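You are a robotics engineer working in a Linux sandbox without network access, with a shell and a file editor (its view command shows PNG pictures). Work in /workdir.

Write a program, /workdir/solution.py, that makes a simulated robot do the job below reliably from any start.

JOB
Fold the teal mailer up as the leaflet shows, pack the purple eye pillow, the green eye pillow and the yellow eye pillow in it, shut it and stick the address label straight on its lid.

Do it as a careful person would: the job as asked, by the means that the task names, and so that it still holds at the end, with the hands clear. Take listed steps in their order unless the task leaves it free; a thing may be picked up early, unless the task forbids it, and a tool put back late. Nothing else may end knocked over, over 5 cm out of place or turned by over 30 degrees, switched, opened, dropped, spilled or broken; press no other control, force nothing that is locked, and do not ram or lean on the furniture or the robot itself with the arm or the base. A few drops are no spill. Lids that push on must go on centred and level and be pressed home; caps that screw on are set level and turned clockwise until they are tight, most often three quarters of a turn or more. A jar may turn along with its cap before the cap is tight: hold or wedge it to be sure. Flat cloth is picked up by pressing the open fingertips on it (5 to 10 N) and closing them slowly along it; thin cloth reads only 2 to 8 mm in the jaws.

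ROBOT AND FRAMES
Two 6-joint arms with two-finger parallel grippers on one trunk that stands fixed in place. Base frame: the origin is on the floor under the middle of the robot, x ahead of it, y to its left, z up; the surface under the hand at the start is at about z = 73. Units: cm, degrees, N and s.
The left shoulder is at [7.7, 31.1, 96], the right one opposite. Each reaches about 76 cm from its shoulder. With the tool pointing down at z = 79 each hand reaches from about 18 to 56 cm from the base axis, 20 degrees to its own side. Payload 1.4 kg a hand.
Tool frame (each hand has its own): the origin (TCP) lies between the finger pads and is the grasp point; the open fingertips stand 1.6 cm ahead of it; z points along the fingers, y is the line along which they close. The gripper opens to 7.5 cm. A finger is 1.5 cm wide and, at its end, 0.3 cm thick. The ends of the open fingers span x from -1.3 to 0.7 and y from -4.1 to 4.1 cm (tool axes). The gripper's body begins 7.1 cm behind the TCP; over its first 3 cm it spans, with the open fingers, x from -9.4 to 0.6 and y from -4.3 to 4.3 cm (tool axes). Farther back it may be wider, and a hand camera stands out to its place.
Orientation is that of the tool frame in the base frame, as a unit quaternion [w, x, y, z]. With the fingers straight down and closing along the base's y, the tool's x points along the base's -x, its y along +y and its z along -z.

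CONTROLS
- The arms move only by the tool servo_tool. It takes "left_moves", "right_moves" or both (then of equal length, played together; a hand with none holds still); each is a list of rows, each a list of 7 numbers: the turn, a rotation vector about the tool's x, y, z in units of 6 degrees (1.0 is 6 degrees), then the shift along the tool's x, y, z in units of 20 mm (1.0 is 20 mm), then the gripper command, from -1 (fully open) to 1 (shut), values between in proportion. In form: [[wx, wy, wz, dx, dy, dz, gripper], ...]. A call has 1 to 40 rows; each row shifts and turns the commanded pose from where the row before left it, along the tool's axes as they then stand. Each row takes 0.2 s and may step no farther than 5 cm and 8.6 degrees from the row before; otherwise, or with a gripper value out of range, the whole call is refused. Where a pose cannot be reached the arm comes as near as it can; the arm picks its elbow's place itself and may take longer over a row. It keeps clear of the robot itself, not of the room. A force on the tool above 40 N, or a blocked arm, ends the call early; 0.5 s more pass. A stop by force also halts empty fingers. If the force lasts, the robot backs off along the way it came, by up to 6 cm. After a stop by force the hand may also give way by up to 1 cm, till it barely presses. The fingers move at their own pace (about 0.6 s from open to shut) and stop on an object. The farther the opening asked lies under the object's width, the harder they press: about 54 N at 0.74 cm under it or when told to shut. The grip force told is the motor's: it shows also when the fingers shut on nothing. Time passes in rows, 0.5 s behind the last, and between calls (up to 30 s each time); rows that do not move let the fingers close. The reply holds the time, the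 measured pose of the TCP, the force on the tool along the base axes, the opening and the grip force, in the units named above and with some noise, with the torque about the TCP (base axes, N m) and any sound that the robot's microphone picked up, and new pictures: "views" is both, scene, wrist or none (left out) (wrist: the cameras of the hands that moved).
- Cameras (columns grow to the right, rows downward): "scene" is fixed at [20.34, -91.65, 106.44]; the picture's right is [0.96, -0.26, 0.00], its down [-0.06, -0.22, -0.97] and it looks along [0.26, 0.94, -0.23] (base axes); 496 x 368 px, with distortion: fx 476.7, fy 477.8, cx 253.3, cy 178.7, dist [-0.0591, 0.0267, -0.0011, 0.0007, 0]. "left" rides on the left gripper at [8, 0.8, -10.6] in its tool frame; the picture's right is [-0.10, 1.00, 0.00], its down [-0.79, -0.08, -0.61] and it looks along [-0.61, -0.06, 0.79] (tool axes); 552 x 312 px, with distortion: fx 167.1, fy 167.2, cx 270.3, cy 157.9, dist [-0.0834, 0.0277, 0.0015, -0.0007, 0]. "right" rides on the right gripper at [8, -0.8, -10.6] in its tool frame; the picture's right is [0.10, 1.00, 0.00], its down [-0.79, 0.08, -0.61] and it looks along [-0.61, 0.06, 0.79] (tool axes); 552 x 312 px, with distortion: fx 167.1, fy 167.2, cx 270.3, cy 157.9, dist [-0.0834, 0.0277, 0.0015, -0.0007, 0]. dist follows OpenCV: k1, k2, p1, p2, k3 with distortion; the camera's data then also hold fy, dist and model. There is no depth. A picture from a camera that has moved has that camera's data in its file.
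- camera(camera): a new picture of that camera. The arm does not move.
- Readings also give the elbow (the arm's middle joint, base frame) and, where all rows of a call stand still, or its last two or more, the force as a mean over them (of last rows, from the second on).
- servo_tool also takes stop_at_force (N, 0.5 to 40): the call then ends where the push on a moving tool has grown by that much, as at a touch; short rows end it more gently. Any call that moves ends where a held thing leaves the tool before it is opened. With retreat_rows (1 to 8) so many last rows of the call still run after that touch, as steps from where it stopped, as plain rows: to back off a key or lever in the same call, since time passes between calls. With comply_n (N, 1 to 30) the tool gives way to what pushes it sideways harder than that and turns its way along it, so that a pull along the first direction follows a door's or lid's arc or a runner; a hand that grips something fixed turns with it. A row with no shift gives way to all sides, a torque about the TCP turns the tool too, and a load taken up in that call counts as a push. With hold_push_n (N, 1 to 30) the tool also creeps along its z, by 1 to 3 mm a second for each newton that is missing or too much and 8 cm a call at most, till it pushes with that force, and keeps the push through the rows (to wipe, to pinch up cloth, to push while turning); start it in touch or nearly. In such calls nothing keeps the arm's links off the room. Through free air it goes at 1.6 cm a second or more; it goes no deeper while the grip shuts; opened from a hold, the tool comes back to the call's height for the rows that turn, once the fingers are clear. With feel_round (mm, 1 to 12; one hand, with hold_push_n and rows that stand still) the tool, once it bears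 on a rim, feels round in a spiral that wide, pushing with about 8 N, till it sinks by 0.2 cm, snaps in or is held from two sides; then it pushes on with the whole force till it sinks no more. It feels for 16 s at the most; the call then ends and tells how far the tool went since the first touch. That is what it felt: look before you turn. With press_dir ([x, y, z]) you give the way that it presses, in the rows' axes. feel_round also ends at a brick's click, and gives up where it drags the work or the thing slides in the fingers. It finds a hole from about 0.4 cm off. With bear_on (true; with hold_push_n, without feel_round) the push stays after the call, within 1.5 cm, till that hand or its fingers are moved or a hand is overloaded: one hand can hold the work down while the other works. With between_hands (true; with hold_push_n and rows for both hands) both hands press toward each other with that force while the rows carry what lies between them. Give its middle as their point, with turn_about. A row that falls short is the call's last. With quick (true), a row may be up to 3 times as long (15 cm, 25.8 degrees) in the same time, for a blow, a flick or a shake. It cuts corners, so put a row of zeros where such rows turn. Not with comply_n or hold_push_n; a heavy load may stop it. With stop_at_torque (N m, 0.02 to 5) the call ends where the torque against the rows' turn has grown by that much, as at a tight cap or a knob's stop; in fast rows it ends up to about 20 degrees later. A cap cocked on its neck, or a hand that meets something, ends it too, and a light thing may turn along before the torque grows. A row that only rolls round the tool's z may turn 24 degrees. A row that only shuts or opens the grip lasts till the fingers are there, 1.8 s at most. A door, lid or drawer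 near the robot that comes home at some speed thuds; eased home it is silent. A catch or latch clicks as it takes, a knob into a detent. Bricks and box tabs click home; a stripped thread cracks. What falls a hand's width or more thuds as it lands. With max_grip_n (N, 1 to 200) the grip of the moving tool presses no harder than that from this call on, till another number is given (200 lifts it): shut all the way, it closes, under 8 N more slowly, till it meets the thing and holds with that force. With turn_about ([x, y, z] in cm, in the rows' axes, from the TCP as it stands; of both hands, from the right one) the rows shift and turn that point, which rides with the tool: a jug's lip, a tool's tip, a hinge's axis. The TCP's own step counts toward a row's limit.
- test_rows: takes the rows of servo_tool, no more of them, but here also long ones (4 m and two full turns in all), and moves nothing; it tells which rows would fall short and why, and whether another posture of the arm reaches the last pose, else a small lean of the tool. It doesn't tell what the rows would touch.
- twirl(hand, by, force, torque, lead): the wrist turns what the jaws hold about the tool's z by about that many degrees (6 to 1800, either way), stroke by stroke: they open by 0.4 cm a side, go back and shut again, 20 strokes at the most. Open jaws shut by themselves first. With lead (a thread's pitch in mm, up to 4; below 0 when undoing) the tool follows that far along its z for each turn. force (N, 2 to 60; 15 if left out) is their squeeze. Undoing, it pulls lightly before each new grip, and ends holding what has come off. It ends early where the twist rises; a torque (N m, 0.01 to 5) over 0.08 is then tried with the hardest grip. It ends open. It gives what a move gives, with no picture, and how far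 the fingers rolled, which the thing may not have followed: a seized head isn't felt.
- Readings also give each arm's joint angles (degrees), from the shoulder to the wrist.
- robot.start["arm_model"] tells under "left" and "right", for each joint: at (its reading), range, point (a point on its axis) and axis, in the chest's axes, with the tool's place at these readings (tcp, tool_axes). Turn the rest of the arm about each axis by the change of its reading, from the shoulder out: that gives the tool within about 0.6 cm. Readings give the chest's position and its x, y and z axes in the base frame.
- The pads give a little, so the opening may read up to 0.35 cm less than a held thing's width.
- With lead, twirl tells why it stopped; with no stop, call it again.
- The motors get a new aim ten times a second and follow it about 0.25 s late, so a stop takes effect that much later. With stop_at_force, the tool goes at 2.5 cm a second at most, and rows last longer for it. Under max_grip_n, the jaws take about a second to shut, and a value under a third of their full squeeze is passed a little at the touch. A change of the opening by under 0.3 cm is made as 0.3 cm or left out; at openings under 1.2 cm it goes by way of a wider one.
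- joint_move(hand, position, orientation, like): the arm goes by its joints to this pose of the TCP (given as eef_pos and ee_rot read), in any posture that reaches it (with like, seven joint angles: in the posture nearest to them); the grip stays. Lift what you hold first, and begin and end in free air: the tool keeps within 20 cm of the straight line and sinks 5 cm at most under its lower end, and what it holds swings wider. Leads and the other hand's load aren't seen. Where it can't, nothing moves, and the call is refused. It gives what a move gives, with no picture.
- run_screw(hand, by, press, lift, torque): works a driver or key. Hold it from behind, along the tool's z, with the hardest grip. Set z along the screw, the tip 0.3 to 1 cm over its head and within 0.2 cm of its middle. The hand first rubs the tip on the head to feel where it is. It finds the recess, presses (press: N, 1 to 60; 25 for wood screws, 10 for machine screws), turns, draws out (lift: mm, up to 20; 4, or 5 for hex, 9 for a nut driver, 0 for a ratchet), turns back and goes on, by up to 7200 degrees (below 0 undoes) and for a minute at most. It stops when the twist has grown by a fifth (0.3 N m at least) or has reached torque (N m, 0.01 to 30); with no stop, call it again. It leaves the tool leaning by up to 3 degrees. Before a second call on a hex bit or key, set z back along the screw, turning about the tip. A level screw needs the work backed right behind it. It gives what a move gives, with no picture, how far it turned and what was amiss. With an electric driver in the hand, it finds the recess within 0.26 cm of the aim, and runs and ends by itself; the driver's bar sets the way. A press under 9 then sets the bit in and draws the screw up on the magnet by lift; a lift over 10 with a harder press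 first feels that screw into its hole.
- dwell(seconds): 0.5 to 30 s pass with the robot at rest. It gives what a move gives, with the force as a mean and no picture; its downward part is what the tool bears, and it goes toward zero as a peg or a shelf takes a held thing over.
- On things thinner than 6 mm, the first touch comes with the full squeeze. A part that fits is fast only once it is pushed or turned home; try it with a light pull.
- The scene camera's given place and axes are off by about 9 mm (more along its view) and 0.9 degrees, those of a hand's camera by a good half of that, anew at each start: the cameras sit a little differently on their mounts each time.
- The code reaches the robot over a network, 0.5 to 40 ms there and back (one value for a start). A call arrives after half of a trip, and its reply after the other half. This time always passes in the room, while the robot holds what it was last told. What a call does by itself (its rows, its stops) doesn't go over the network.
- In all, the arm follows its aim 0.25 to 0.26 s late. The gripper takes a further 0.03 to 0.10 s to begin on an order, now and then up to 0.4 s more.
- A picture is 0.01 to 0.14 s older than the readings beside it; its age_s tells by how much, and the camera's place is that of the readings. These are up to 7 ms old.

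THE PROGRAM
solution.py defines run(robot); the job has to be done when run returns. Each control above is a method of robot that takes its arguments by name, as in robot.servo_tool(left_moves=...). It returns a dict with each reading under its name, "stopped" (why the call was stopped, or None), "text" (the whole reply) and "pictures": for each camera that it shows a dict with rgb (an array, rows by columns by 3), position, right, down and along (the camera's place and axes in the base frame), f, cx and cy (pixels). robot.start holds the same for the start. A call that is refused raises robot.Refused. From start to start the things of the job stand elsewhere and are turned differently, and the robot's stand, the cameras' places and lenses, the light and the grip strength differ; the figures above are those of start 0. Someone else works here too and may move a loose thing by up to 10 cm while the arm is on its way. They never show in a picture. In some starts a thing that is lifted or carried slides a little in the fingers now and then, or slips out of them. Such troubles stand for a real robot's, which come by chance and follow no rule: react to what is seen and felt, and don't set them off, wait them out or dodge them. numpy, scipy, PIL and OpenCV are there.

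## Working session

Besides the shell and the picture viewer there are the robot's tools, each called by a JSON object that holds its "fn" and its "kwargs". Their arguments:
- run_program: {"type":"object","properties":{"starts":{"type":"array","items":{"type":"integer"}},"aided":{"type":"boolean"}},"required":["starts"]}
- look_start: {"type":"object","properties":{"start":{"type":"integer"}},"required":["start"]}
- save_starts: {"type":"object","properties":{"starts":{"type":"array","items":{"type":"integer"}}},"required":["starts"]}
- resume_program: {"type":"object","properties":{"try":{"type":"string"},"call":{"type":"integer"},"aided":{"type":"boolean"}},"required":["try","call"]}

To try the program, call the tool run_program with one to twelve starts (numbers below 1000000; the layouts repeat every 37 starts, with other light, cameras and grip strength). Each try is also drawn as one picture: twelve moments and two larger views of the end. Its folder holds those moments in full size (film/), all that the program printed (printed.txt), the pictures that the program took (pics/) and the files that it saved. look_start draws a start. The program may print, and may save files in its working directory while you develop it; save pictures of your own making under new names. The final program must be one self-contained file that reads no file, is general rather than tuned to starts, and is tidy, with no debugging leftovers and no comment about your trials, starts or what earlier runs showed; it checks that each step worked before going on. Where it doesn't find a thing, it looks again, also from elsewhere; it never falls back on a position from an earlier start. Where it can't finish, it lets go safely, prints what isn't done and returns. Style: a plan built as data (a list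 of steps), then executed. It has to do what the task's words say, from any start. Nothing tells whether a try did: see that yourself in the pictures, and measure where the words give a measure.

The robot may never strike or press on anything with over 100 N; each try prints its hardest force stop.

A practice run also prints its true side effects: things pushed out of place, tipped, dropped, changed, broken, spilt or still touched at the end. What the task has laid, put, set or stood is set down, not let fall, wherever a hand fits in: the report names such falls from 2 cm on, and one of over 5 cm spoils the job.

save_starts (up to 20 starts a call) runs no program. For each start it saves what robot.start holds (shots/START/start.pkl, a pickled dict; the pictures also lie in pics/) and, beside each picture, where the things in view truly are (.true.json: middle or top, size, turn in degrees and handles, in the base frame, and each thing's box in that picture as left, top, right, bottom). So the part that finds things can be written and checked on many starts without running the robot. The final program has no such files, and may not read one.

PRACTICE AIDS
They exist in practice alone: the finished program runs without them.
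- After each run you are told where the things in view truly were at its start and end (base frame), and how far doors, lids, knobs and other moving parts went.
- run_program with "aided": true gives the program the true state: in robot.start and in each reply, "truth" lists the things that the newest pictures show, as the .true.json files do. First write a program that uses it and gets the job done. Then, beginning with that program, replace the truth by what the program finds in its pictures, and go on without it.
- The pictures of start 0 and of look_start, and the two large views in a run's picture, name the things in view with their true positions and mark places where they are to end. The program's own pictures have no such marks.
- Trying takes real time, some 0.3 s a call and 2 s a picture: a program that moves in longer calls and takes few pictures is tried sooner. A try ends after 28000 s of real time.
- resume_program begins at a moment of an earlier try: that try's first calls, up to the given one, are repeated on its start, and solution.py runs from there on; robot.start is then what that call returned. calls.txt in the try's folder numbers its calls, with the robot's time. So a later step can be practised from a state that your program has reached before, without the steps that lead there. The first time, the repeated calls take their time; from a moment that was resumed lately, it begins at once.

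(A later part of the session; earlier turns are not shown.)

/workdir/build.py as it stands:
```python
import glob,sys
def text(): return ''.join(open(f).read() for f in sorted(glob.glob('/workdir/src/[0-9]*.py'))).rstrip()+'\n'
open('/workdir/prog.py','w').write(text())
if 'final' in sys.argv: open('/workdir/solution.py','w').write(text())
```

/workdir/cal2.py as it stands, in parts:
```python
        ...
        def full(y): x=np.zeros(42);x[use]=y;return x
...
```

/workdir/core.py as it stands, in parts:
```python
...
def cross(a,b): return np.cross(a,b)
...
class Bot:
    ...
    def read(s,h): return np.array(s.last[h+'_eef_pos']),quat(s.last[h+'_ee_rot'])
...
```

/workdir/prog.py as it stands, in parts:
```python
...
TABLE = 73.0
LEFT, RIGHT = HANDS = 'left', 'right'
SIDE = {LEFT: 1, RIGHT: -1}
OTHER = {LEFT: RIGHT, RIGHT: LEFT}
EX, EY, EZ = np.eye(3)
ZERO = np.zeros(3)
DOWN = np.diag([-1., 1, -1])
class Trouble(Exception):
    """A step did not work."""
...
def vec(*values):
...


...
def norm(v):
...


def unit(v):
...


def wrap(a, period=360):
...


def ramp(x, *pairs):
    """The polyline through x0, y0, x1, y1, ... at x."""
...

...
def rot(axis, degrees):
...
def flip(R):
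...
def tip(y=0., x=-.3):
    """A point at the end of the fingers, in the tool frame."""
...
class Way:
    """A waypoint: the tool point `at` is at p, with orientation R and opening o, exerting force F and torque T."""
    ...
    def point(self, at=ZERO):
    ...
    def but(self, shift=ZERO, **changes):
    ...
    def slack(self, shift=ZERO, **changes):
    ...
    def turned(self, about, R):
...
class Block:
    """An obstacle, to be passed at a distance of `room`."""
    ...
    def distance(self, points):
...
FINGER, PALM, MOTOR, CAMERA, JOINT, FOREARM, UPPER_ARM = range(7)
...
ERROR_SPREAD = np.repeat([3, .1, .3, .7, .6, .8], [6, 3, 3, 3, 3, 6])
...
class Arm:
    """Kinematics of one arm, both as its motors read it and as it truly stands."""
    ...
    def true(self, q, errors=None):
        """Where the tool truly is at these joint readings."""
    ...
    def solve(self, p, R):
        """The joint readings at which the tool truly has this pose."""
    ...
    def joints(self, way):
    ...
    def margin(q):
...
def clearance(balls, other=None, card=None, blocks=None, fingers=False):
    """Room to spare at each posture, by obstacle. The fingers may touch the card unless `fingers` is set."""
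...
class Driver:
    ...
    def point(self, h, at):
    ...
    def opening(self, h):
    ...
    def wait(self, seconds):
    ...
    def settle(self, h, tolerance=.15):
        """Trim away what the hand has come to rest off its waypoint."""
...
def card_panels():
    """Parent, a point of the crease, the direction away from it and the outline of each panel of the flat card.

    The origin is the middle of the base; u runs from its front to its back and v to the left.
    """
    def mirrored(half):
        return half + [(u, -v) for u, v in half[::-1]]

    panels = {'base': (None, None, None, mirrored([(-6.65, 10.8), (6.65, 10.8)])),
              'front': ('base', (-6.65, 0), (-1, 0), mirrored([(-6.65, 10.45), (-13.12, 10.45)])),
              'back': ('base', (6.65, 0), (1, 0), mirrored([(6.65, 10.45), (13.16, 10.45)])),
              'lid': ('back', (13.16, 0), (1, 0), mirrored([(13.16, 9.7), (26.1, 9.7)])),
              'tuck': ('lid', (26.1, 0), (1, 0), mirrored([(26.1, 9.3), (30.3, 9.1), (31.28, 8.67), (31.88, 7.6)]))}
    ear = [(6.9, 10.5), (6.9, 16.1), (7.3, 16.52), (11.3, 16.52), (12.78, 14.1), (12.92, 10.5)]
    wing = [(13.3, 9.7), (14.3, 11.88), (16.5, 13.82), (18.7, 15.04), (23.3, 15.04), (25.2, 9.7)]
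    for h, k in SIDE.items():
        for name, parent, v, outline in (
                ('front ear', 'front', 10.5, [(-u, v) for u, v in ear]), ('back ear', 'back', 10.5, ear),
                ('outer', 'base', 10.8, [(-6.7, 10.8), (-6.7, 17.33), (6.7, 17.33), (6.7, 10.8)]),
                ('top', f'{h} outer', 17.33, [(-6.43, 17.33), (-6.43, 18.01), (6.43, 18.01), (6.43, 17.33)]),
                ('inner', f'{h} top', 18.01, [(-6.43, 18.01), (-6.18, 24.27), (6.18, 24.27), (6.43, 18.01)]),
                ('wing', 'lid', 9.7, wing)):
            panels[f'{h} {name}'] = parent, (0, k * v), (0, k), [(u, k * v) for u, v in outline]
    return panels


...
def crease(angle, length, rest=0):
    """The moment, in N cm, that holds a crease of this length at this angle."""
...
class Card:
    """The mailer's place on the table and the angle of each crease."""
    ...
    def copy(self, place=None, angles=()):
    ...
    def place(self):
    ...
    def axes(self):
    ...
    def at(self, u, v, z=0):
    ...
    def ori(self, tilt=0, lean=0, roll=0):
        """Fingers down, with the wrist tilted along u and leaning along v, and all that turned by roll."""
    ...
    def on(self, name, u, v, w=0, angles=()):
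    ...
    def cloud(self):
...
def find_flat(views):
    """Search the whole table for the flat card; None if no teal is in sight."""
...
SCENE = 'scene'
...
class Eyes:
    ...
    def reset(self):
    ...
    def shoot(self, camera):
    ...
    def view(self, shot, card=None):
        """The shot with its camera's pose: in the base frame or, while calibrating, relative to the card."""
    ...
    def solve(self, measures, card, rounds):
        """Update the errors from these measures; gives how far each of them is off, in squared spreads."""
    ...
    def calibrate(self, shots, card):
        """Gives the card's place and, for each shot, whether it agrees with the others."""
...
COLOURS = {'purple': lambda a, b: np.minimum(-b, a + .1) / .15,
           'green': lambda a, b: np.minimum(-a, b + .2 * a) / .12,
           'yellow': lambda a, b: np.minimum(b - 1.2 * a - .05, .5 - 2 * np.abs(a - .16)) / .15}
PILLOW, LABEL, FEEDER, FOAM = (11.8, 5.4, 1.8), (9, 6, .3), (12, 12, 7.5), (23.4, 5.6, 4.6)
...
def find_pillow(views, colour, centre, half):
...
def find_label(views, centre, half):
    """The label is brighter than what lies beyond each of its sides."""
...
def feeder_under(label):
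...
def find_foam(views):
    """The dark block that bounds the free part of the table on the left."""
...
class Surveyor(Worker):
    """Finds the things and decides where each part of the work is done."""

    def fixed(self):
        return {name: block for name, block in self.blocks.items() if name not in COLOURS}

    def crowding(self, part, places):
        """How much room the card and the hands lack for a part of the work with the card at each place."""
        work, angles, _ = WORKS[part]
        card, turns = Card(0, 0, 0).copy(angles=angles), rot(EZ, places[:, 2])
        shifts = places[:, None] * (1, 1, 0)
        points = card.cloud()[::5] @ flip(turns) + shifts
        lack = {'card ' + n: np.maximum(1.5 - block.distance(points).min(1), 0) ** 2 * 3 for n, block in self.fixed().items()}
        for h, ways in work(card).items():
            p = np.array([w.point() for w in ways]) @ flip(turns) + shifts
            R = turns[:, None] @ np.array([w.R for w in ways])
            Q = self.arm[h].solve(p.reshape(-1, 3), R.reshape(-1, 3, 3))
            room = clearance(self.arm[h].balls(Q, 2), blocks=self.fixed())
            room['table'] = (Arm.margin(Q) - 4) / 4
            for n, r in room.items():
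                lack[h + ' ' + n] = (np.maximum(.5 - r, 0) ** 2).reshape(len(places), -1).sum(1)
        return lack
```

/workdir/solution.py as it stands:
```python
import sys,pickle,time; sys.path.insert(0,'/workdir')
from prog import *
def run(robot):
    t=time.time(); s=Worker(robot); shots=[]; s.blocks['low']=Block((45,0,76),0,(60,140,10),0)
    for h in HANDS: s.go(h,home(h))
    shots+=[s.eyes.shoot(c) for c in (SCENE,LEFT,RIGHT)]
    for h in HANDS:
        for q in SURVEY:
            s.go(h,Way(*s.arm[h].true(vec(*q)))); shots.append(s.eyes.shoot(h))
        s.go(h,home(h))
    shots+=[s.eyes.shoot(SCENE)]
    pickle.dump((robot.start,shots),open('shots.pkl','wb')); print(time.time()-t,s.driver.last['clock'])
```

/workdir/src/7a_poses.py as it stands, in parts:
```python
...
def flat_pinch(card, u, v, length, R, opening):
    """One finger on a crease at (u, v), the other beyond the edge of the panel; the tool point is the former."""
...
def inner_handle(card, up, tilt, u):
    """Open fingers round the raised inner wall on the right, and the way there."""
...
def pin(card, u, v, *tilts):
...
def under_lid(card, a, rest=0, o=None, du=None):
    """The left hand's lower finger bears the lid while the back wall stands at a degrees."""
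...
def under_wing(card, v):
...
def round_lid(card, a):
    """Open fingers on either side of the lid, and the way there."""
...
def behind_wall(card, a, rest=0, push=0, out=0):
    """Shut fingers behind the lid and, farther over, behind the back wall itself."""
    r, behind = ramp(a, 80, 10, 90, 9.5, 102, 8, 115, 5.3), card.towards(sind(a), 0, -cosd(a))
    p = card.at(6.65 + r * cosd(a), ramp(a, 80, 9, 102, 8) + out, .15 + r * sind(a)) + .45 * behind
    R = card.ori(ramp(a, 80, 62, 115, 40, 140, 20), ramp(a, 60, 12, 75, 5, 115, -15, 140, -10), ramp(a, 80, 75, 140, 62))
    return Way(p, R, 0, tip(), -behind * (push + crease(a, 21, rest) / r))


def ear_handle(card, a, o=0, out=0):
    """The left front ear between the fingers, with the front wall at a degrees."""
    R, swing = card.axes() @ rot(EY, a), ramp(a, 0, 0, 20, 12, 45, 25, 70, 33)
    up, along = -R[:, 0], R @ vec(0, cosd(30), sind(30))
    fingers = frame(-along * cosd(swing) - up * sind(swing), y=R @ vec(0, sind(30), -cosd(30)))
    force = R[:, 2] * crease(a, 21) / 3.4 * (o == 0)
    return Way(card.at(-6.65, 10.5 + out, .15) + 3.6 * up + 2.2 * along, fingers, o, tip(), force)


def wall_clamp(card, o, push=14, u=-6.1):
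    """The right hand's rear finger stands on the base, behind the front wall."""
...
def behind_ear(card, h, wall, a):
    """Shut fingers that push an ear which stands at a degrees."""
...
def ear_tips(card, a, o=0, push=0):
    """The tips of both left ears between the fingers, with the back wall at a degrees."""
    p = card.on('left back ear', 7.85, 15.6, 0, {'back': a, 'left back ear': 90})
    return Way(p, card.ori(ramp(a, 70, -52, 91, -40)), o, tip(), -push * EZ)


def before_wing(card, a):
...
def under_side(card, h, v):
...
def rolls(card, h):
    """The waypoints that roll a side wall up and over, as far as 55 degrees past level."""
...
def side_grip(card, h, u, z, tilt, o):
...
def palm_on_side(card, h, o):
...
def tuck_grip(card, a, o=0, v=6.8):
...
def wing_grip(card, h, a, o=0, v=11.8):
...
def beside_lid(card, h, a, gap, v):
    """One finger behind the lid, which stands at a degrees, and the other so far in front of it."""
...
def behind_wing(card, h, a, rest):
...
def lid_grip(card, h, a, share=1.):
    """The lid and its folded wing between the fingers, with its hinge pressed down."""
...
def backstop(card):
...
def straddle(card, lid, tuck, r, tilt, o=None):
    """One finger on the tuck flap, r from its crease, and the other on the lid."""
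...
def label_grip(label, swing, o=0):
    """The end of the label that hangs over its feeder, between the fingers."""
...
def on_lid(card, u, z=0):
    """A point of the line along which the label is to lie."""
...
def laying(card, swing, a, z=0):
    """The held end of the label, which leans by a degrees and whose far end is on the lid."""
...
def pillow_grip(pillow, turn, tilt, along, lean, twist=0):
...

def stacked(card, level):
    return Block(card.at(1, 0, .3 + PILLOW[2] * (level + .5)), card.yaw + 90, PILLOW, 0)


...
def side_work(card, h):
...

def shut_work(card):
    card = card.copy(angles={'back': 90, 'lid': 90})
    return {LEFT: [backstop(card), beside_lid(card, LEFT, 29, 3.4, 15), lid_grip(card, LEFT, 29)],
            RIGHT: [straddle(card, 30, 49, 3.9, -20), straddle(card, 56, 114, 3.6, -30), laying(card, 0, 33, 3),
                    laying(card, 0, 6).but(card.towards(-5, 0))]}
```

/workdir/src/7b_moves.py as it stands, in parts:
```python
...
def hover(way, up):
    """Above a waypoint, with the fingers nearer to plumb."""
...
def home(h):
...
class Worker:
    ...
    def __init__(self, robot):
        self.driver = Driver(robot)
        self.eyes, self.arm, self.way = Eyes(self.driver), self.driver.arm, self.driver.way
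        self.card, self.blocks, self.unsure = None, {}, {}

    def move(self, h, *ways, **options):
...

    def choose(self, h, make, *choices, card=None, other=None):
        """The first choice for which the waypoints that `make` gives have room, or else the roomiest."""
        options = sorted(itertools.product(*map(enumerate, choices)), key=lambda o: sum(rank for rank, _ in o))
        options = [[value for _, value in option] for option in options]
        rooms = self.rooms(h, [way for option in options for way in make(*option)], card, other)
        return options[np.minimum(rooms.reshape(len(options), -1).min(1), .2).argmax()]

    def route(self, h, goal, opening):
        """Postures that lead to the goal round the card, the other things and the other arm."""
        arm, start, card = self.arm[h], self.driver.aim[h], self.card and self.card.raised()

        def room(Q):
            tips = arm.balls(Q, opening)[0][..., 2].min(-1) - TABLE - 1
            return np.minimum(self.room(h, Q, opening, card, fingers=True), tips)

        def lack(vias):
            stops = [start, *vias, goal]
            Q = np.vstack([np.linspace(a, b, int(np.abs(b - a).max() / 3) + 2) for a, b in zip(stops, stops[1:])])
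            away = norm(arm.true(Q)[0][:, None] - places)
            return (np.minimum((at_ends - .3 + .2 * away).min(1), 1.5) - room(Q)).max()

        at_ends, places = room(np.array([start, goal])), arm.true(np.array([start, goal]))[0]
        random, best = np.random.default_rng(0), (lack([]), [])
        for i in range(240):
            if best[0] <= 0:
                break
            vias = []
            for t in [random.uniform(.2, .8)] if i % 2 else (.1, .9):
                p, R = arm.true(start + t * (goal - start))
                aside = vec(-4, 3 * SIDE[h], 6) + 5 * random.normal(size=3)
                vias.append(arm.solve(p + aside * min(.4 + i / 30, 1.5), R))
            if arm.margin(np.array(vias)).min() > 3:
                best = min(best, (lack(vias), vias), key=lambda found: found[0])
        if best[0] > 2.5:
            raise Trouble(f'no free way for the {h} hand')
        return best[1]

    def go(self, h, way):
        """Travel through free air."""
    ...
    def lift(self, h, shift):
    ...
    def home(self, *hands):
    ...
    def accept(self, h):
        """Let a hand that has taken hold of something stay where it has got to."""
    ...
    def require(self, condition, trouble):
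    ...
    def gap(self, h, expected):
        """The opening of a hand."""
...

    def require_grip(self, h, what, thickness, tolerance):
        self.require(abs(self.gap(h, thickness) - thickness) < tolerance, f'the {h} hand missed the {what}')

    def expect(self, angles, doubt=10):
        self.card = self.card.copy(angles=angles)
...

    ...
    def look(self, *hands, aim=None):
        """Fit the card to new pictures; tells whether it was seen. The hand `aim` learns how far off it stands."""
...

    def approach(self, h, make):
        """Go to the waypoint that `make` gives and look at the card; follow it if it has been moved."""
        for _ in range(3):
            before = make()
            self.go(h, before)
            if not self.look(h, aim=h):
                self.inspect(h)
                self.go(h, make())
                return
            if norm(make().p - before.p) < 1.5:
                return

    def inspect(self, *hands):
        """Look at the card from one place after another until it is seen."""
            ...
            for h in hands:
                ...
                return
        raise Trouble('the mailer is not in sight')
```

```bash
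cd /workdir && cat runs/0[4-7]*_start30/log.txt | awk '/^\[/{tag=$1} / err .* o /{for(i=1;i<=NF;i++) if($i=="o") print tag,$1,$(i+1),$(i+2)}' | grep -E 'handle|\[tab|held|clamped|pinched|tight|104|flat|\[shut|gripped|lifted' | awk '{k=$1" "$2; a[k]=a[k]" "$3} END{for(k in a) print k,a[k]}' | cut -c1-200; grep -h "pinch \|slipped" runs/0[4-5]*_start30/log.txt | head -20; cat runs/076_start30/log.txt | cut -c1-200 | head -40
```

```text
[shut] right  0.23 4.81 1.82 0.87 1.22 0.9
[pinched] left  0.23 1.96 0.28 0.21 0.21 0.23
[gripped] left  5.11 5.11 5.61 5.63
[clamped] right  0.28
[tab] left  0.25 0.25 0.25 0.25
[held] left  0.23 0.23 0.23 0.23
[flat] right  0.0 0.0 0.0 0.85 0.78 0.85 0.71 0.85 0.67
[pinched] right  0.0 0.23 0.05
[shut] left  0.0 1.22 0.87 1.89 0.0 0.0 0.0 0.0 2.02 2.0 1.98 1.96 1.68 1.45 0.87 0.87
[flat] left  0.0 0.0 0.0 0.69 0.67 3.29 3.29 0.57 0.55
[104] left  0.23 0.23 0.23
[tight] left  0.21 0.23
[held] right  0.87
[tab] right  0.0 0.0 0.0 0.0
[lifted] left  5.11 5.11 5.61 5.63
  pinch 6.23 6.02 [ 0.08 -0.06 -0.01]
  pinch 6.37 6.02 [-0.19 -0.19 -0.01]
  pinch 6.37 6.02 [-0.24 -0.19 -0.03]
  slipped
  pinch 6.05 6.02 [ 0.19  0.05 -0.01]
  pinch 5.82 6.37 [-0.23  0.24 -0.02]
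  slipped
  pinch 6.28 6.37 [-0.47  0.04  0.02]
  slipped
  pinch 6.3 6.37 [-0.09 -0.15  0.02]
  slipped
  pinch 6.51 6.02 [-0.2  -0.24 -0.03]
  slipped
  pinch 5.89 6.02 [0.11 0.12 0.01]
resumed True
[start] t=589.6 n=1 [48.6, 0.3, 73.4] -83.0 1 bw=91 fw=90 liw=89 llwg=172 low=90 lwt=90 l=57 rlwg=95 rwt=84 tf=49
[opened] t=592.7 n=2 [43.1, 1.1, 73.1] -83.0 0 bw=91 fw=90 liw=89 llwg=135 low=90 lwt=90 l=26 rlwg=95 rwt=84 tf=49
     left err [ 0.06  0.28 -0.2 ] [0.2 0.1 0.3] push [-0.8  0.4  1.1] o 2.97 0.4 q [ 10.  27. 139. -46.  26. -58.]
[off] t=595.4 n=3 [43.1, 1.1, 73.1] -83.0 0 liw=89 llwg=104 low=90 lwt=90 l=27 riw=96 rlwg=95 row=90 rwt=84 tf=49
    settle left [-0.23  0.28 -0.41] [ 0.36  0.63 -0.26]
    settle left [ 0.13 -0.13 -0.1 ] [ 0.   -0.54  0.05]
    settle left [ 0.01 -0.12  0.28] [-0.01 -0.36  0.08]
    settle right [-0.22  0.04 -0.29] [-0.37  1.    0.37]
    settle right [-0.02  0.02 -0.2 ] [ 0.13 -0.08 -0.03]
    settle right [-0.03 -0.01 -0.2 ] [ 0.05 -0.01 -0.04]
[ready] t=614.0 n=4 [43.1, 1.1, 73.1] -83.0 0 bw=91 liw=89 llwg=104 low=90 lwt=90 l=27 riw=96 rlwg=95 rwt=84 tf=49
     left err [ 0.14 -0.06  0.26] [ 0.  -0.  -0.2] push [-0.1 -0.3  0. ] o 0.0 43.4 q [ 16.  71.  47.  69.  54. 102.]
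     right err [0.04 0.06 0.05] [ 0.2 -0.2 -0.1] push [-0.5 -0.4  2.4] o 7.47 0.2 q [ 46.  32.  70.  55.  96. -57.]
[72] t=616.6 n=5 [43.1, 1.1, 73.1] -83.0 0 bw=91 fw=90 liw=89 llwg=103 low=90 lwt=90 l=49 rlwg=95 rwt=84 tf=79
     left err [-0.55 -0.04 -0.11] [ 0.2  1.3 -0.3] push [-1.  -0.3  0.7] o 0.0 43.1 q [ 16.  70.  49.  69.  54. 102.]
     right err [ 0.53 -0.07  0.59] [ 0.  -0.8 -0.5] push [ 2.1  0.7 -2.6] o 7.47 1.2 q [ 49.  28.  94.  35.  98. -54.]
[114] t=618.2 n=6 [43.1, 1.1, 73.1] -83.0 0 bw=91 fw=90 liw=89 llwg=103 low=90 lwt=90 l=52 rlwg=95 rwt=84 tf=115
     left err [-0.68 -0.14 -0.03] [ 0.3  1.5 -0.3] push [-4.2 -0.6  0.6] o 0.0 42.8 q [ 16.  70.  49.  69.  54. 102.]
     right err [ 0.38 -0.28  0.6 ] [-0.2 -0.3 -0.8] push [ 5.   1.  -2.1] o 3.96 1.2 q [ 52.  26. 107.  17. 105. -54.]
    settle left [-0.68 -0.14 -0.03] [ 0.29  1.53 -0.33]
    settle left [-0.64 -0.07 -0.07] [ 0.18  1.41 -0.45]
    settle left [-0.6  -0.08 -0.11] [ 0.26  1.49 -0.49]
    settle right [ 0.62 -0.19  0.72] [-0.   -1.01 -0.96]
    settle right [ 0.51 -0.18  0.3 ] [ 0.2  -1.22 -0.4 ]
    settle right [ 0.37 -0.1   0.2 ] [ 0.22 -0.96 -0.29]
[settled] t=623.0 n=7 [43.4, 1.2, 73.1] -83.0 0 bw=91 fw=90 liw=89 llwg=103 low=90 lwt=90 l=54 rlwg=95 rwt=84 tf=114
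     left err [-0.27 -0.13 -0.13] [-0.1  0.6 -0.4] push [-1.5  0.1  0.9] o 0.0 42.9 q [ 16.  71.  48.  69.  54. 102.]
     right err [ 0.29 -0.04  0.1 ] [-0.1 -0.5 -0. ] push [ 2.2  1.5 -2.1] o 3.89 1.2 q [ 52.  26. 107.  16. 105. -55.]
[in] t=624.8 n=8 [43.5, 1.3, 73.1] -84.0 0 bw=91 fw=90 liw=89 llwg=103 low=90 lwt=90 l=58 rlwg=95 rwt=84 tf=115
     left err [-0.13 -0.15 -0.04] [-0.2 -0.1 -0.2] push [-2.1  0.1  0.8] o 0.0 43.0 q [ 16.  70.  49.  67.  54. 102.]
     right err [1.01 0.48 1.22] [ 0.7 -2.5 -0.7] push [ 4.5  2.4 -5.9] o 4.76 5.2 q [ 51.  29. 105.  16. 103. -54.]
[let] t=625.7 n=9 [41.9, 1.2, 73.1] -85.0 0 bw=91 fw=89 llwg=103 lwt=90 l=69 rfe=90 riw=96 rlwg=95 rwt=84 tf=103
     left err [1.68 0.03 0.27] [-1.  -4.   0.8] push [0.3 0.7 0.8] o 0.0 43.3 q [ 15.  70.  48.  64.  54. 103.]
     right err [-0.39  0.75 -0.09] [0.5 0.8 0.8] push [-2.2 -0.3 -1.1] o 5.98 1.2 q [ 53.  29. 109.  15. 101. -52.]
[down] t=627.4 n=10 [41.2, 1.2, 73.1] -86.0 0 bw=91 fw=89 llwg=104 lwt=90 l=81 rfe=90 riw=96 rlwg=95 rwt=84 tf=97
     left err [1.65 0.03 0.23] [-1.  -4.   0.8] push [0.3 0.7 0.9] o 0.0 43.1 q [ 15.  70.  49.  64.  54. 103.]
     right err [0.24 0.81 1.04] [ 0.7 -0.8  0.7] push [-0.5  0.8 -9.2] o 5.98 1.2 q [ 49.  37.  92.  39.  87. -52.]
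[pressed] t=629.2 n=11 [41.2, 1.2, 73.1] -86.0 0 bw=91 fw=89 llwg=106 lwt=90 l=82 rfe=90 riw=96 rlwg=94 rwt=84 tf=96
     right err [-0.01  0.77  0.75] [ 0.9 -0.1  0.6] push [ -0.5   0.7 -18.3] o 5.98 1.1 q [ 49.  37.  93.  39.  87. -52.]
```

```bash
cd /workdir && python3 - <<'EOF'
import re
p='src/7b_moves.py'; s=open(p).read()
a=s.index('    def choose('); b=s.index('    def route(')
s=s[:a]+'''    def choose(self, h, make, *choices, card=None, other=None):
        """The first choice for which the waypoints that `make` gives have room, or else the roomiest; and its room."""
        options = sorted(itertools.product(*map(enumerate, choices)), key=lambda o: sum(rank for rank, _ in o))
        options = [[value for _, value in option] for option in options]
        rooms = self.rooms(h, [way for option in options for way in make(*option)], card, other)
        rooms = np.minimum(rooms.reshape(len(options), -1).min(1), .2)
        return options[rooms.argmax()], rooms.max()

'''+s[b:]
s=s.replace('''        self.card, self.blocks, self.unsure = None, {}, {}
''','''        self.card, self.blocks, self.unsure, self.sites, self.held = None, {}, {}, {}, {}
''')
s=s.replace('''    def require_grip(self, h, what, thickness, tolerance):
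        self.require(abs(self.gap(h, thickness) - thickness) < tolerance, f'the {h} hand missed the {what}')
''','''    def require_grip(self, h, what, thickness=.3, tolerance=.2):
        self.require(abs(self.gap(h, thickness) - thickness) < tolerance, f'the {h} hand does not hold the {what}')

    def require_bent(self, name, low, high=180):
        angle = self.card.angle[name]
        self.require(low <= angle <= high, f'the {name} panel stands at {angle:.0f} degrees')

    def let_go(self, h, opening=2.5, back=8):
        """Open a hand a little and draw it back along its fingers."""
        way = self.way[h].slack()
        self.move(h, way)
        if self.driver.opening(h) < opening:
            way = way.but(o=opening)
            self.move(h, way, hold=2, grip=200)
        self.move(h, way.but(-back * way.R[:, 2]), speed=8)

    def free_hands(self):
        """Take the hands off the card, however they hold it."""
        for h in sorted(HANDS, key=lambda h: norm(self.way[h].F)):
            near = cKDTree(self.card.cloud()).query(self.driver.point(h, tip()))[0] < 5 if self.card else False
            if near and h not in self.held:
                self.let_go(h)
''')
s=s.replace('''    def approach(self, h, make):
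        """Go to the waypoint that `make` gives and look at the card; follow it if it has been moved."""
        for _ in range(3):
            before = make()
            self.go(h, before)
            if not self.look(h, aim=h):
                self.inspect(h)
                self.go(h, make())
                return
''','''    def approach(self, h, make):
        """Go to the waypoint that `make` gives and look at the card; follow it if it has been moved."""
        for _ in range(3):
            before = make()
            self.go(h, before)
            if not self.look(h, aim=h):
                self.inspect(h)
                self.go(h, make())
                return
''')
open(p,'w').write(s)
p='src/7a_poses.py'; s=open(p).read()
s=s.replace('''    R = card.ori(ramp(a, 80, 62, 115, 40, 140, 20), ramp(a, 60, 12, 75, 5, 115, -15, 140, -10), ramp(a, 80, 75, 140, 62))
''','''    tilt, lean = ramp(a, 80, 62, 115, 40, 140, 20), ramp(a, 60, 12, 75, 5, 115, -15, 140, -10)
    R = card.ori(tilt, lean, ramp(a, 80, 75, 140, 62))
''')
s=s.replace('''def shut_work(card):''','''def pack_work(card):
    return {LEFT: [pillow_grip(stacked(card, 0), 0, tilt, 0, 0).but(z * EZ) for tilt in (0, 15) for z in (0, 9)],
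            RIGHT: [side_grip(card, RIGHT, -1, 3, -42, 0)]}


def shut_work(card):''')
open(p,'w').write(s)
EOF
cat > src/8a_survey.py <<'EOF'
# ---------------------------------------------------------------- finding the things and making room

# Joint angles, alike for both arms, from which the hand cameras see the table in many different ways.
SURVEY = [(0, 21, 112, 69, 40, -85), (26, 42, 83, 15, 42, -79), (11, 19, 141, -41, 70, -100),
          (63, 19, 138, -35, 144, -43), (26, 4, 123, 54, 113, -95), (61, 49, 84, 74, 141, -70),
          (9, 19, 143, -24, 36, 101), (62, 6, 102, 55, 111, 58), (33, 63, 36, 80, 51, 33), (-4, 46, 68, 82, 71, 38)]
UPRIGHT = {'front': 90, 'back': 90}
ROLLED = {h: {f'{h} {name}': 90 for name in ('outer', 'top', 'inner', 'front ear', 'back ear')} for h in HANDS}
TRAY = {**UPRIGHT, **ROLLED[LEFT], **ROLLED[RIGHT]}
# For each part of the work: its waypoints, the creases that are bent by then, and the x that suit it, best first.
PARTS = {'flat': (flat_work, {}, (37, 35.5, 34, 32.5)),
         'front': (front_work, {'back': 70}, (42, 43.5, 40.5)),
         RIGHT: (lambda card: side_work(card, RIGHT), UPRIGHT, (41, 39.5, 43)),
         LEFT: (lambda card: side_work(card, LEFT), {**UPRIGHT, **ROLLED[RIGHT]}, (41, 39.5, 43)),
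         'pack': (pack_work, TRAY, (40, 38.5)),
         'lid': (lid_work, TRAY, (48, 46.5, 45)),
         'shut': (shut_work, TRAY, (42.5, 44, 41))}


class Surveyor(Worker):
    """Finds the things and decides where each part of the work is done."""

    def survey(self):
        """Picture the flat card from many sides and calibrate the arms and cameras on it."""
        self.card, self.blocks = None, {'things': Block((45, 0, TABLE + 3), 0, (60, 140, 10), 0)}
        self.home(*HANDS)
        shots = [self.eyes.shoot(camera) for camera in (SCENE, *HANDS)]
        for h in HANDS:
            for q in SURVEY:
                self.go(h, Way(*self.arm[h].true(vec(*q), np.zeros(len(ERROR_SPREAD)))))
                shots.append(self.eyes.shoot(h))
            self.home(h)
        shots += [self.eyes.shoot(camera) for camera in (*HANDS, SCENE)]
        self.eyes.reset()
        card = find_flat([self.eyes.view(shot) for shot in shots[-3:]])
        self.require(card, 'the mailer is not in sight')
        card, agree = self.eyes.calibrate(shots[::-1], card)
        counts = [sum(a for shot, a in zip(shots[::-1], agree) if shot.camera == h) for h in HANDS]
        self.require(min(sum(agree[:3]), sum(agree[-3:])) >= 2 and min(counts) >= 8, 'the pictures do not agree')
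        self.find_things([self.eyes.view(shot) for shot in shots], card)

    def scan(self, h):
        """Views of the table on the side of a hand."""
        views = []
        for x, y, tilt, lean in ((30, 22, 0, 0), (34, 40, -15, 0), (46, 38, -35, -5), (46, 16, -35, 5)):
            self.go(h, Way(vec(x, SIDE[h] * y, 95), Card(0, 0, 0).ori(tilt, SIDE[h] * lean)))
            views += self.views(h)
        return views

    def seek(self, name, views=()):
        """Find a pillow or the label anywhere on its side of the table, from other places if need be."""
        for _ in range(3):
            if views and name == 'label':
                found = find_label(views, vec(50, -36, TABLE + FEEDER[2]), 30)
            else:
                found = views and find_pillow(views, name, vec(44, 22, TABLE + PILLOW[2] / 2), 38)
            if found:
                return found
            views = self.scan(RIGHT if name == 'label' else LEFT)
        raise Trouble(f'the {name} {"" if name == "label" else "pillow "}is not in sight')

    def find_things(self, views, card):
        blocks = {name: self.seek(name, views) for name in (*COLOURS, 'label')}
        leftmost = max(blocks[colour].centre[1] for colour in COLOURS)
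        reach = max(card.cloud()[:, 0].max() + 1, 65)
        blocks.update(feeder=feeder_under(blocks['label']), leaflet=Block((reach + 11, -2, 83), 0, (20, 44, 20), 0),
                      foam=find_foam(views) or Block((40, leftmost + 12, TABLE + 2), 0, FOAM))
        self.card, self.blocks = card, blocks

    def fixed(self):
        return {name: block for name, block in self.blocks.items() if name not in COLOURS}

    def crowding(self, part, places):
        """How much room the card and the hands lack for a part of the work, with the card at each place."""
        work, angles, _ = PARTS[part]
        card, turns, shifts = Card(0, 0, 0).copy(angles=angles), rot(EZ, places[:, 2]), places[:, None] * (1, 1, 0)
        points = card.cloud()[::5] @ flip(turns) + shifts
        lack = sum(4 * np.maximum(1.5 - block.distance(points).min(1), 0) ** 2 for block in self.fixed().values())
        for h, ways in work(card).items():
            p = np.array([way.point() for way in ways]) @ flip(turns) + shifts
            R = turns[:, None] @ np.array([way.R for way in ways])
            Q = self.arm[h].solve(p.reshape(-1, 3), R.reshape(-1, 3, 3))
            room = clearance(self.arm[h].balls(Q, 2), blocks=self.fixed())
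            room['table'] = (Arm.margin(Q) - 4) / 4
            lack = lack + (np.maximum(.5 - np.array(list(room.values())), 0) ** 2).sum(0).reshape(len(p), -1).sum(1)
        return lack

    def choose_sites(self):
        """The folding keeps to the right of the room that the pillows need."""
        for part, (_, _, xs) in PARTS.items():
            places = vec(*itertools.product(xs, range(-14, 15, 2), (0, -8, 8, -16)))
            x, y, yaw = places.T
            liked = min(self.blocks['foam'].centre[1] - 50, 1) if part not in ('pack', 'lid', 'shut') else 1
            cost = .03 * (x - xs[0]) ** 2 + .006 * (y - liked) ** 2 + .004 * yaw ** 2
            self.sites[part] = places[(self.crowding(part, places) + cost).argmin()]

    def needed_room(self):
        """Balls that fill what the card and the left hand will take up low over the table."""
        cards, balls = [self.card.copy((self.card.place() + self.sites['flat']) / 2)], []
        for part in ('flat', 'front', RIGHT, LEFT):
            work, angles, _ = PARTS[part]
            cards.append(Card(*self.sites[part]).copy(angles=angles))
            for way in work(cards[-1])[LEFT]:
                balls.append(np.column_stack(self.arm[LEFT].balls(self.arm[LEFT].joints(way), way.o)[:2]))
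        balls += [np.column_stack([points, np.full(len(points), .8)]) for points in map(Card.cloud, cards)]
        balls = np.vstack(balls)
        return balls[balls[:, 2] - balls[:, 3] < TABLE + 4]

    def parking(self, colour, balls):
        """Free places for a pillow, best first, each with the room that it leaves to the balls."""
        others = [block for name, block in self.blocks.items() if name != colour]
        points, spots = self.card.cloud(), []
        for x, y, yaw in itertools.product(np.arange(35, 57., 1.5), np.arange(14, 52., 2), (90, 0)):
            spot = Block((x + 2 * (yaw == 0), y, TABLE + PILLOW[2] / 2), yaw, PILLOW, 0)
            rim = spot.centre + vec(*itertools.product((-6, -3, 0, 3, 6), (-4.2, 0, 4.2), (0,))) @ spot.R.T
            if (min(block.distance(rim).min() for block in others) > .7 and spot.distance(points).min() > 1.5
                    and y < self.blocks['foam'].centre[1]):
                spots.append((min((spot.distance(balls[:, :3]) - balls[:, 3]).min(), 1.5), spot))
        return sorted(spots, key=lambda found: .06 * found[1].centre[0] + .2 * (found[1].yaw == 0) - found[0])

    def clear_pillows(self):
        """Lay aside the pillows that would be in the way."""
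        balls = self.needed_room()
        for _ in range(2):
            for colour in sorted(COLOURS, key=lambda colour: self.blocks[colour].centre[0]):
                room = (self.blocks[colour].distance(balls[:, :3]) - balls[:, 3]).min()
                spots = [spot for left, spot in self.parking(colour, balls) if left > room + 1] if room < 0 else []
                if spots:
                    self.transfer(colour, spots[:6], 55) or self.drag(colour)

    def pillow_grips(self, colour, spots, steepest):
        """How to grip a pillow and how to set it down at one of the spots; None if there is no room for that."""
        pillow, card = self.blocks.pop(colour), self.card.raised()

        def take(*grip):
            return [pillow_grip(pillow, *grip).but(z * EZ) for z in (0, 4)]

        def put(spot, *grip):
            return [pillow_grip(spot, *grip).but(z * EZ, o=6.3) for z in (0, 4)]

        found = None
        for tilt in (t for t in (0, 10, -10, 20, -20, 32, -32, 44, -44, 55, -55) if abs(t) <= steepest):
            grip, room = self.choose(LEFT, take, (0, 180), [tilt], [0], (0, 8, -8), (0, 14, -14), card=card)
            if room > 0:
                goal, room = self.choose(LEFT, put, spots, (0, 180), [tilt], [0], (0, 8, -8), card=card)
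                if room > 0:
                    found = grip, put(*goal)[0].but(o=0), goal[0]
                    break
        self.blocks[colour] = pillow
        return found

    def see_pillow(self, colour):
        """Look closely at a pillow; tells whether it still lies where it was thought to."""
        before = self.blocks[colour]
        now = find_pillow(self.views(LEFT), colour, before.centre, 15) or self.seek(colour)
        now.yaw = before.yaw + wrap(now.yaw - before.yaw, 180)
        self.blocks[colour] = Block(now.centre, now.yaw, PILLOW, 0)
        return norm(now.centre - before.centre) < 1.5 and abs(now.yaw - before.yaw) < 8

    def transfer(self, colour, spots, steepest):
        """Take a pillow to one of the spots; False if it cannot be gripped for that."""
        for _ in range(4):
            found = self.pillow_grips(colour, spots, steepest)
            if not found:
                return False
            grip, goal, spot = found
            self.go(LEFT, pillow_grip(self.blocks[colour], *grip).but(7 * EZ))
            if self.see_pillow(colour) and self.carry_pillow(colour, pillow_grip(self.blocks[colour], *grip), goal):
                self.blocks[colour] = spot
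                return True
        raise Trouble(f'the {colour} pillow keeps getting away')

    def carry_pillow(self, colour, way, goal):
        """Tells whether the pillow stayed in the fingers until it was set down."""
        def holds():
            return abs(self.gap(LEFT, 5.1) - 5.2) < .8

        self.move(LEFT, way.but(3 * EZ), way.but(.3 * EZ))
        self.driver.settle(LEFT, .25)
        self.move(LEFT, way, way.but(o=0), hold=6, grip=12)
        self.move(LEFT, way.but(4.5 * EZ, o=0), speed=12)
        pillow, walled = self.blocks.pop(colour), self.card.raised() is not None
        try:
            if holds():
                self.arm[LEFT].load = pillow_balls(pillow, way)
                self.go(LEFT, goal.but(vec(0, 0, TABLE + 9.5 - goal.p[2] if walled else 4.5)))
            arrived = holds()
            if arrived:
                self.move(LEFT, goal.but(1.5 * EZ), goal, speed=7)
                self.driver.settle(LEFT, .25)
                arrived = holds()
        finally:
            self.arm[LEFT].load, self.blocks[colour] = np.zeros((0, 5)), pillow
        self.move(LEFT, self.way[LEFT].but(o=6.3), hold=2)
        self.move(LEFT, self.way[LEFT].but(vec(0, 0, 8 if walled else 4)), speed=10, grip=200)
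        if not arrived:
            self.blocks[colour] = self.seek(colour)
        return arrived

    def drag(self, colour):
        """Draw a pillow that cannot be gripped where it lies towards the middle of the left arm's reach."""
        def make(along, tilt, roll):
            pillow = self.blocks[colour]
            heading = np.degrees(np.arctan2(*(pillow.centre - self.arm[LEFT].base)[1::-1]))
            R = rot(EZ, heading) @ rot(EY, tilt) @ rot(EZ, roll) @ DOWN
            return [Way(pillow.centre + pillow.R @ vec(along, 0, PILLOW[2] / 2 + z), R, 0, tip()) for z in (4, .6)]

        goal = vec(42, self.blocks['foam'].centre[1] - 15, TABLE)
        nearer = np.sign((goal - self.blocks[colour].centre) @ self.blocks[colour].R[:, 0])
        grip, _ = self.choose(LEFT, make, (3 * nearer, 0), (0, -20, -35, -50, 20), (0, 30, -30))
        self.go(LEFT, make(*grip)[0])
        self.see_pillow(colour)
        way, towards = make(*grip)[1].but(-.6 * EZ), (goal - self.blocks[colour].centre) * (1, 1, 0)
        shift = unit(towards) * min(norm(towards), 9)
        self.move(LEFT, way.but(2 * EZ), way, way.but(F=-3 * EZ), way.but(shift, F=-3 * EZ), speed=5)
        self.lift(LEFT, 6 * EZ)
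        self.blocks[colour].centre += shift
        self.see_pillow(colour)


EOF
cat >> src/7a_poses.py <<'EOF'
EOF
python3 - <<'EOF'
p='/workdir/src/7a_poses.py'; s=open(p).read()
s=s.replace('''def stacked(card, level):''','''def pillow_balls(pillow, way):
    """Balls that fill a pillow, in the frame of the tool that has gripped it."""
    points = pillow.centre + vec(*itertools.product((-5, -2.5, 2.5, 5), (-1.8, 1.8), (0,))) @ pillow.R.T
    return np.c_[(points - way.point()) @ way.R, np.full((len(points), 2), (.9, FINGER))]


def stacked(card, level):''')
open(p,'w').write(s)
EOF
cat > src/8b_fold.py <<'EOF'
# ---------------------------------------------------------------- folding the tray

class Folder(Surveyor):
    """Folds the walls. A step that finds its work done already returns at once."""

    def bent(self, name, angle):
        return self.card.angle[name] >= angle

    def check(self, h, angles, *least, doubt=10):
        """Look whether the creases rest at about these angles, and at least at those given after them."""
        self.expect(angles, doubt)
        if not self.look(h):
            self.inspect(h)
        for name, low in zip(angles, least):
            self.require_bent(name, low)

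    def shift(self, h, part):
        """Slide the card, which the hand holds, to the site for a part of the work."""
        moved, way = self.card.copy(self.sites[part]), self.way[h]
        goal = way.turned(self.card.centre, rot(EZ, moved.yaw - self.card.yaw)).but(moved.centre - self.card.centre)
        self.move(h, goal, speed=5, turn=12)
        self.card = moved

    def hold_down(self, u, v, tilts, force):
        self.approach(RIGHT, lambda: pin(self.card, u, v, *tilts).but(11 * EZ))
        way = pin(self.card, u, v, *tilts)
        self.move(RIGHT, way.but(1.2 * EZ), way.but(.6 * EZ), way, way.but(F=-force * EZ), speed=15)

    def pinch_up(self, h, way, length, turns):
        """Pinch a flat panel between its crease and its edge and roll the hand; False if the edge slips off."""
        def standing(p, o):
            return way.but(p=p, at=vec(way.at[0], np.sign(way.at[1]) * (o / 2 + .15), way.at[2]))

        out = unit(way.R[:, 1] * (1, 1, 0)) * -np.sign(way.at[1])
        axis, p = np.cross(out, EZ), way.p + out * (way.o - length - .6)
        self.move(h, way.but(2 * EZ), way.but(EZ), speed=15)
        self.driver.settle(h, .2)
        self.move(h, way, way.but(F=-13 * EZ, T=-.3 * axis), speed=4, hold=1)
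        for n, turn in enumerate(turns):
            self.move(h, standing(p, length - .1).but(o=0, F=-13 * EZ, T=-.3 * axis * (n == 0)), hold=8, grip=8)
            held = self.gap(h, length - .2)
            p = self.driver.point(h, standing(p, held).at)
            for a, give in ((14, .8), (turn, 1.5)):
                if self.gap(h, held) > max(held - give, length - 1.5):
                    self.move(h, standing(p, held).but(R=rot(axis, a) @ way.R, o=0, F=-14 * EZ), turn=20)
            if self.gap(h, held) < max(held, length - .5) - 1.5:
                self.lift(h, 2 * EZ)
                self.move(h, way.but(5 * EZ), grip=200)
                return False
            self.driver.wait(3)
            p = p - .3 * out
            self.move(h, standing(p, 7.5).but(R=self.way[h].R, o=7.5, F=-4 * EZ), hold=1, grip=200)
            self.move(h, standing(p, 7.5).but(o=7.5, F=-4 * EZ), standing(p, 7.5).but(o=7.5, F=-12 * EZ))
        self.lift(h, 8 * EZ)
        return True

    def prise(self, h, name, us, v, length, tilts, turns, enough):
        """Raise a panel so far that a finger gets under it."""
        def make(u, tilt):
            return flat_pinch(self.card, u, v, length, self.card.ori(tilt), min(7.5, length + 1.3))

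        for _ in range(5):
            if self.bent(name, enough):
                return
            choice, _ = self.choose(h, lambda *c: [make(*c), make(*c).turned(make(*c).p, rot(
                self.card.towards(SIDE[h], 0), turns[-1]))], us, tilts)
            self.approach(h, lambda: make(*choice).but(9 * EZ))
            raised = self.pinch_up(h, make(*choice), length, turns)
            self.check(h, {name: .55 * turns[-1] - 6 if raised else self.card.angle[name]}, doubt=6)
        self.require_bent(name, enough)

    def lay_straight(self):
        """Draw the flat card to its site by the right inner wall."""
        if np.abs(self.card.place() - self.sites['flat']).max() < 1.5:
            return
        grip, _ = self.choose(RIGHT, lambda *c: inner_handle(self.card, *c), (45, 55), (-15, -25, 0, -35, 12, 25),
                              (0, -4.5, 4.5))
        self.approach(RIGHT, lambda: inner_handle(self.card, *grip)[0].but(8 * EZ))
        self.move(RIGHT, *inner_handle(self.card, *grip))
        self.move(RIGHT, self.way[RIGHT].but(o=0), hold=3, grip=200)
        self.require_grip(RIGHT, 'inner wall')
        self.shift(RIGHT, 'flat')
        self.require_grip(RIGHT, 'inner wall')
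        way = self.way[RIGHT].but(o=3.6)
        self.move(RIGHT, way, hold=1)
        self.move(RIGHT, way.but(self.card.towards(0, -4)), way.but(self.card.towards(0, -4, 9)))
        self.check(RIGHT, {'right inner': 28})
        self.require(norm(self.card.place()[:2] - self.sites['flat'][:2]) < 3, 'the mailer has not followed the hand')

    def onto_lid(self):
        self.approach(LEFT, lambda: round_lid(self.card, self.card.angle['back'])[0])
        self.move(LEFT, *round_lid(self.card, self.card.angle['back']))

    def off_lid(self, a):
        far, near = round_lid(self.card, a)
        self.move(LEFT, near, hold=1)
        self.move(LEFT, far)

    def raise_back(self):
        """Get under the left wing and lift the lid, and the back wall with it, right over."""
        if self.bent('back', 45):
            return
        self.hold_down(-3.5, -9.2, (-12, -50), 20)
        self.approach(LEFT, lambda: under_wing(self.card, 16.7).but(9 * EZ))
        self.move(LEFT, under_wing(self.card, 16.7), under_wing(self.card, 11), speed=6)
        self.move(LEFT, under_lid(self.card, 8), hold=3)
        self.move(LEFT, *(under_lid(self.card, a) for a in (16, 25, 35, 45, 55)), speed=6)
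        self.move(LEFT, *(under_lid(self.card, a) for a in range(66, 147, 10)), speed=8)
        self.move(LEFT, *(under_lid(self.card, a, 70) for a in (115, 100, 85, 70)), speed=8)
        self.off_lid(68)
        self.lift(RIGHT, 11 * EZ)
        self.check(LEFT, {'back': 69, 'lid': 0, 'left wing': 15}, 45)

    def crease_back(self):
        """Press the back wall nearly flat, so that it springs back to nearly upright."""
        self.hold_down(-5.2, -14.8, (5, -35), 22)
        a = min(self.card.angle['back'] - 10, 65)
        self.go(LEFT, behind_wall(self.card, a, 180, out=8))
        self.move(LEFT, behind_wall(self.card, a, 180), *(behind_wall(self.card, a, 72) for a in range(70, 141, 10)),
                  speed=8)
        for a, push in ((148, 5), (152, 11), (156, 16)):
            self.move(LEFT, behind_wall(self.card, a, 0, push), speed=4, hold=2)
        self.move(LEFT, *(behind_wall(self.card, a, 90) for a in (145, 132, 119, 106, 93, 80, 72)),
                  behind_wall(self.card, 72, 180, out=8), speed=9)
        self.lift(RIGHT, 11 * EZ)
        self.check(LEFT, {'back': 80}, 72, doubt=6)

    def carry_by_lid(self):
        self.onto_lid()
        a = self.card.angle['back']
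        way = under_lid(self.card, a, 180, 0, 0)
        self.move(LEFT, way.but(o=2.5, at=tip(.9)))
        self.move(LEFT, way, hold=2, grip=200)
        self.require_grip(LEFT, 'lid')
        self.shift(LEFT, 'front')
        self.require_grip(LEFT, 'lid')
        self.off_lid(a)
        self.check(LEFT, {'back': a}, 65, doubt=4)

    def raise_front(self):
        """Lift the front wall by its left ear."""
        if self.bent('front', 22):
            return
        self.prise(LEFT, 'left front ear', [-9.5], 10.5, 6.02, [0], [40], 9)
        self.go(LEFT, ear_handle(self.card, 0, 2.2, 5).but(7 * EZ))
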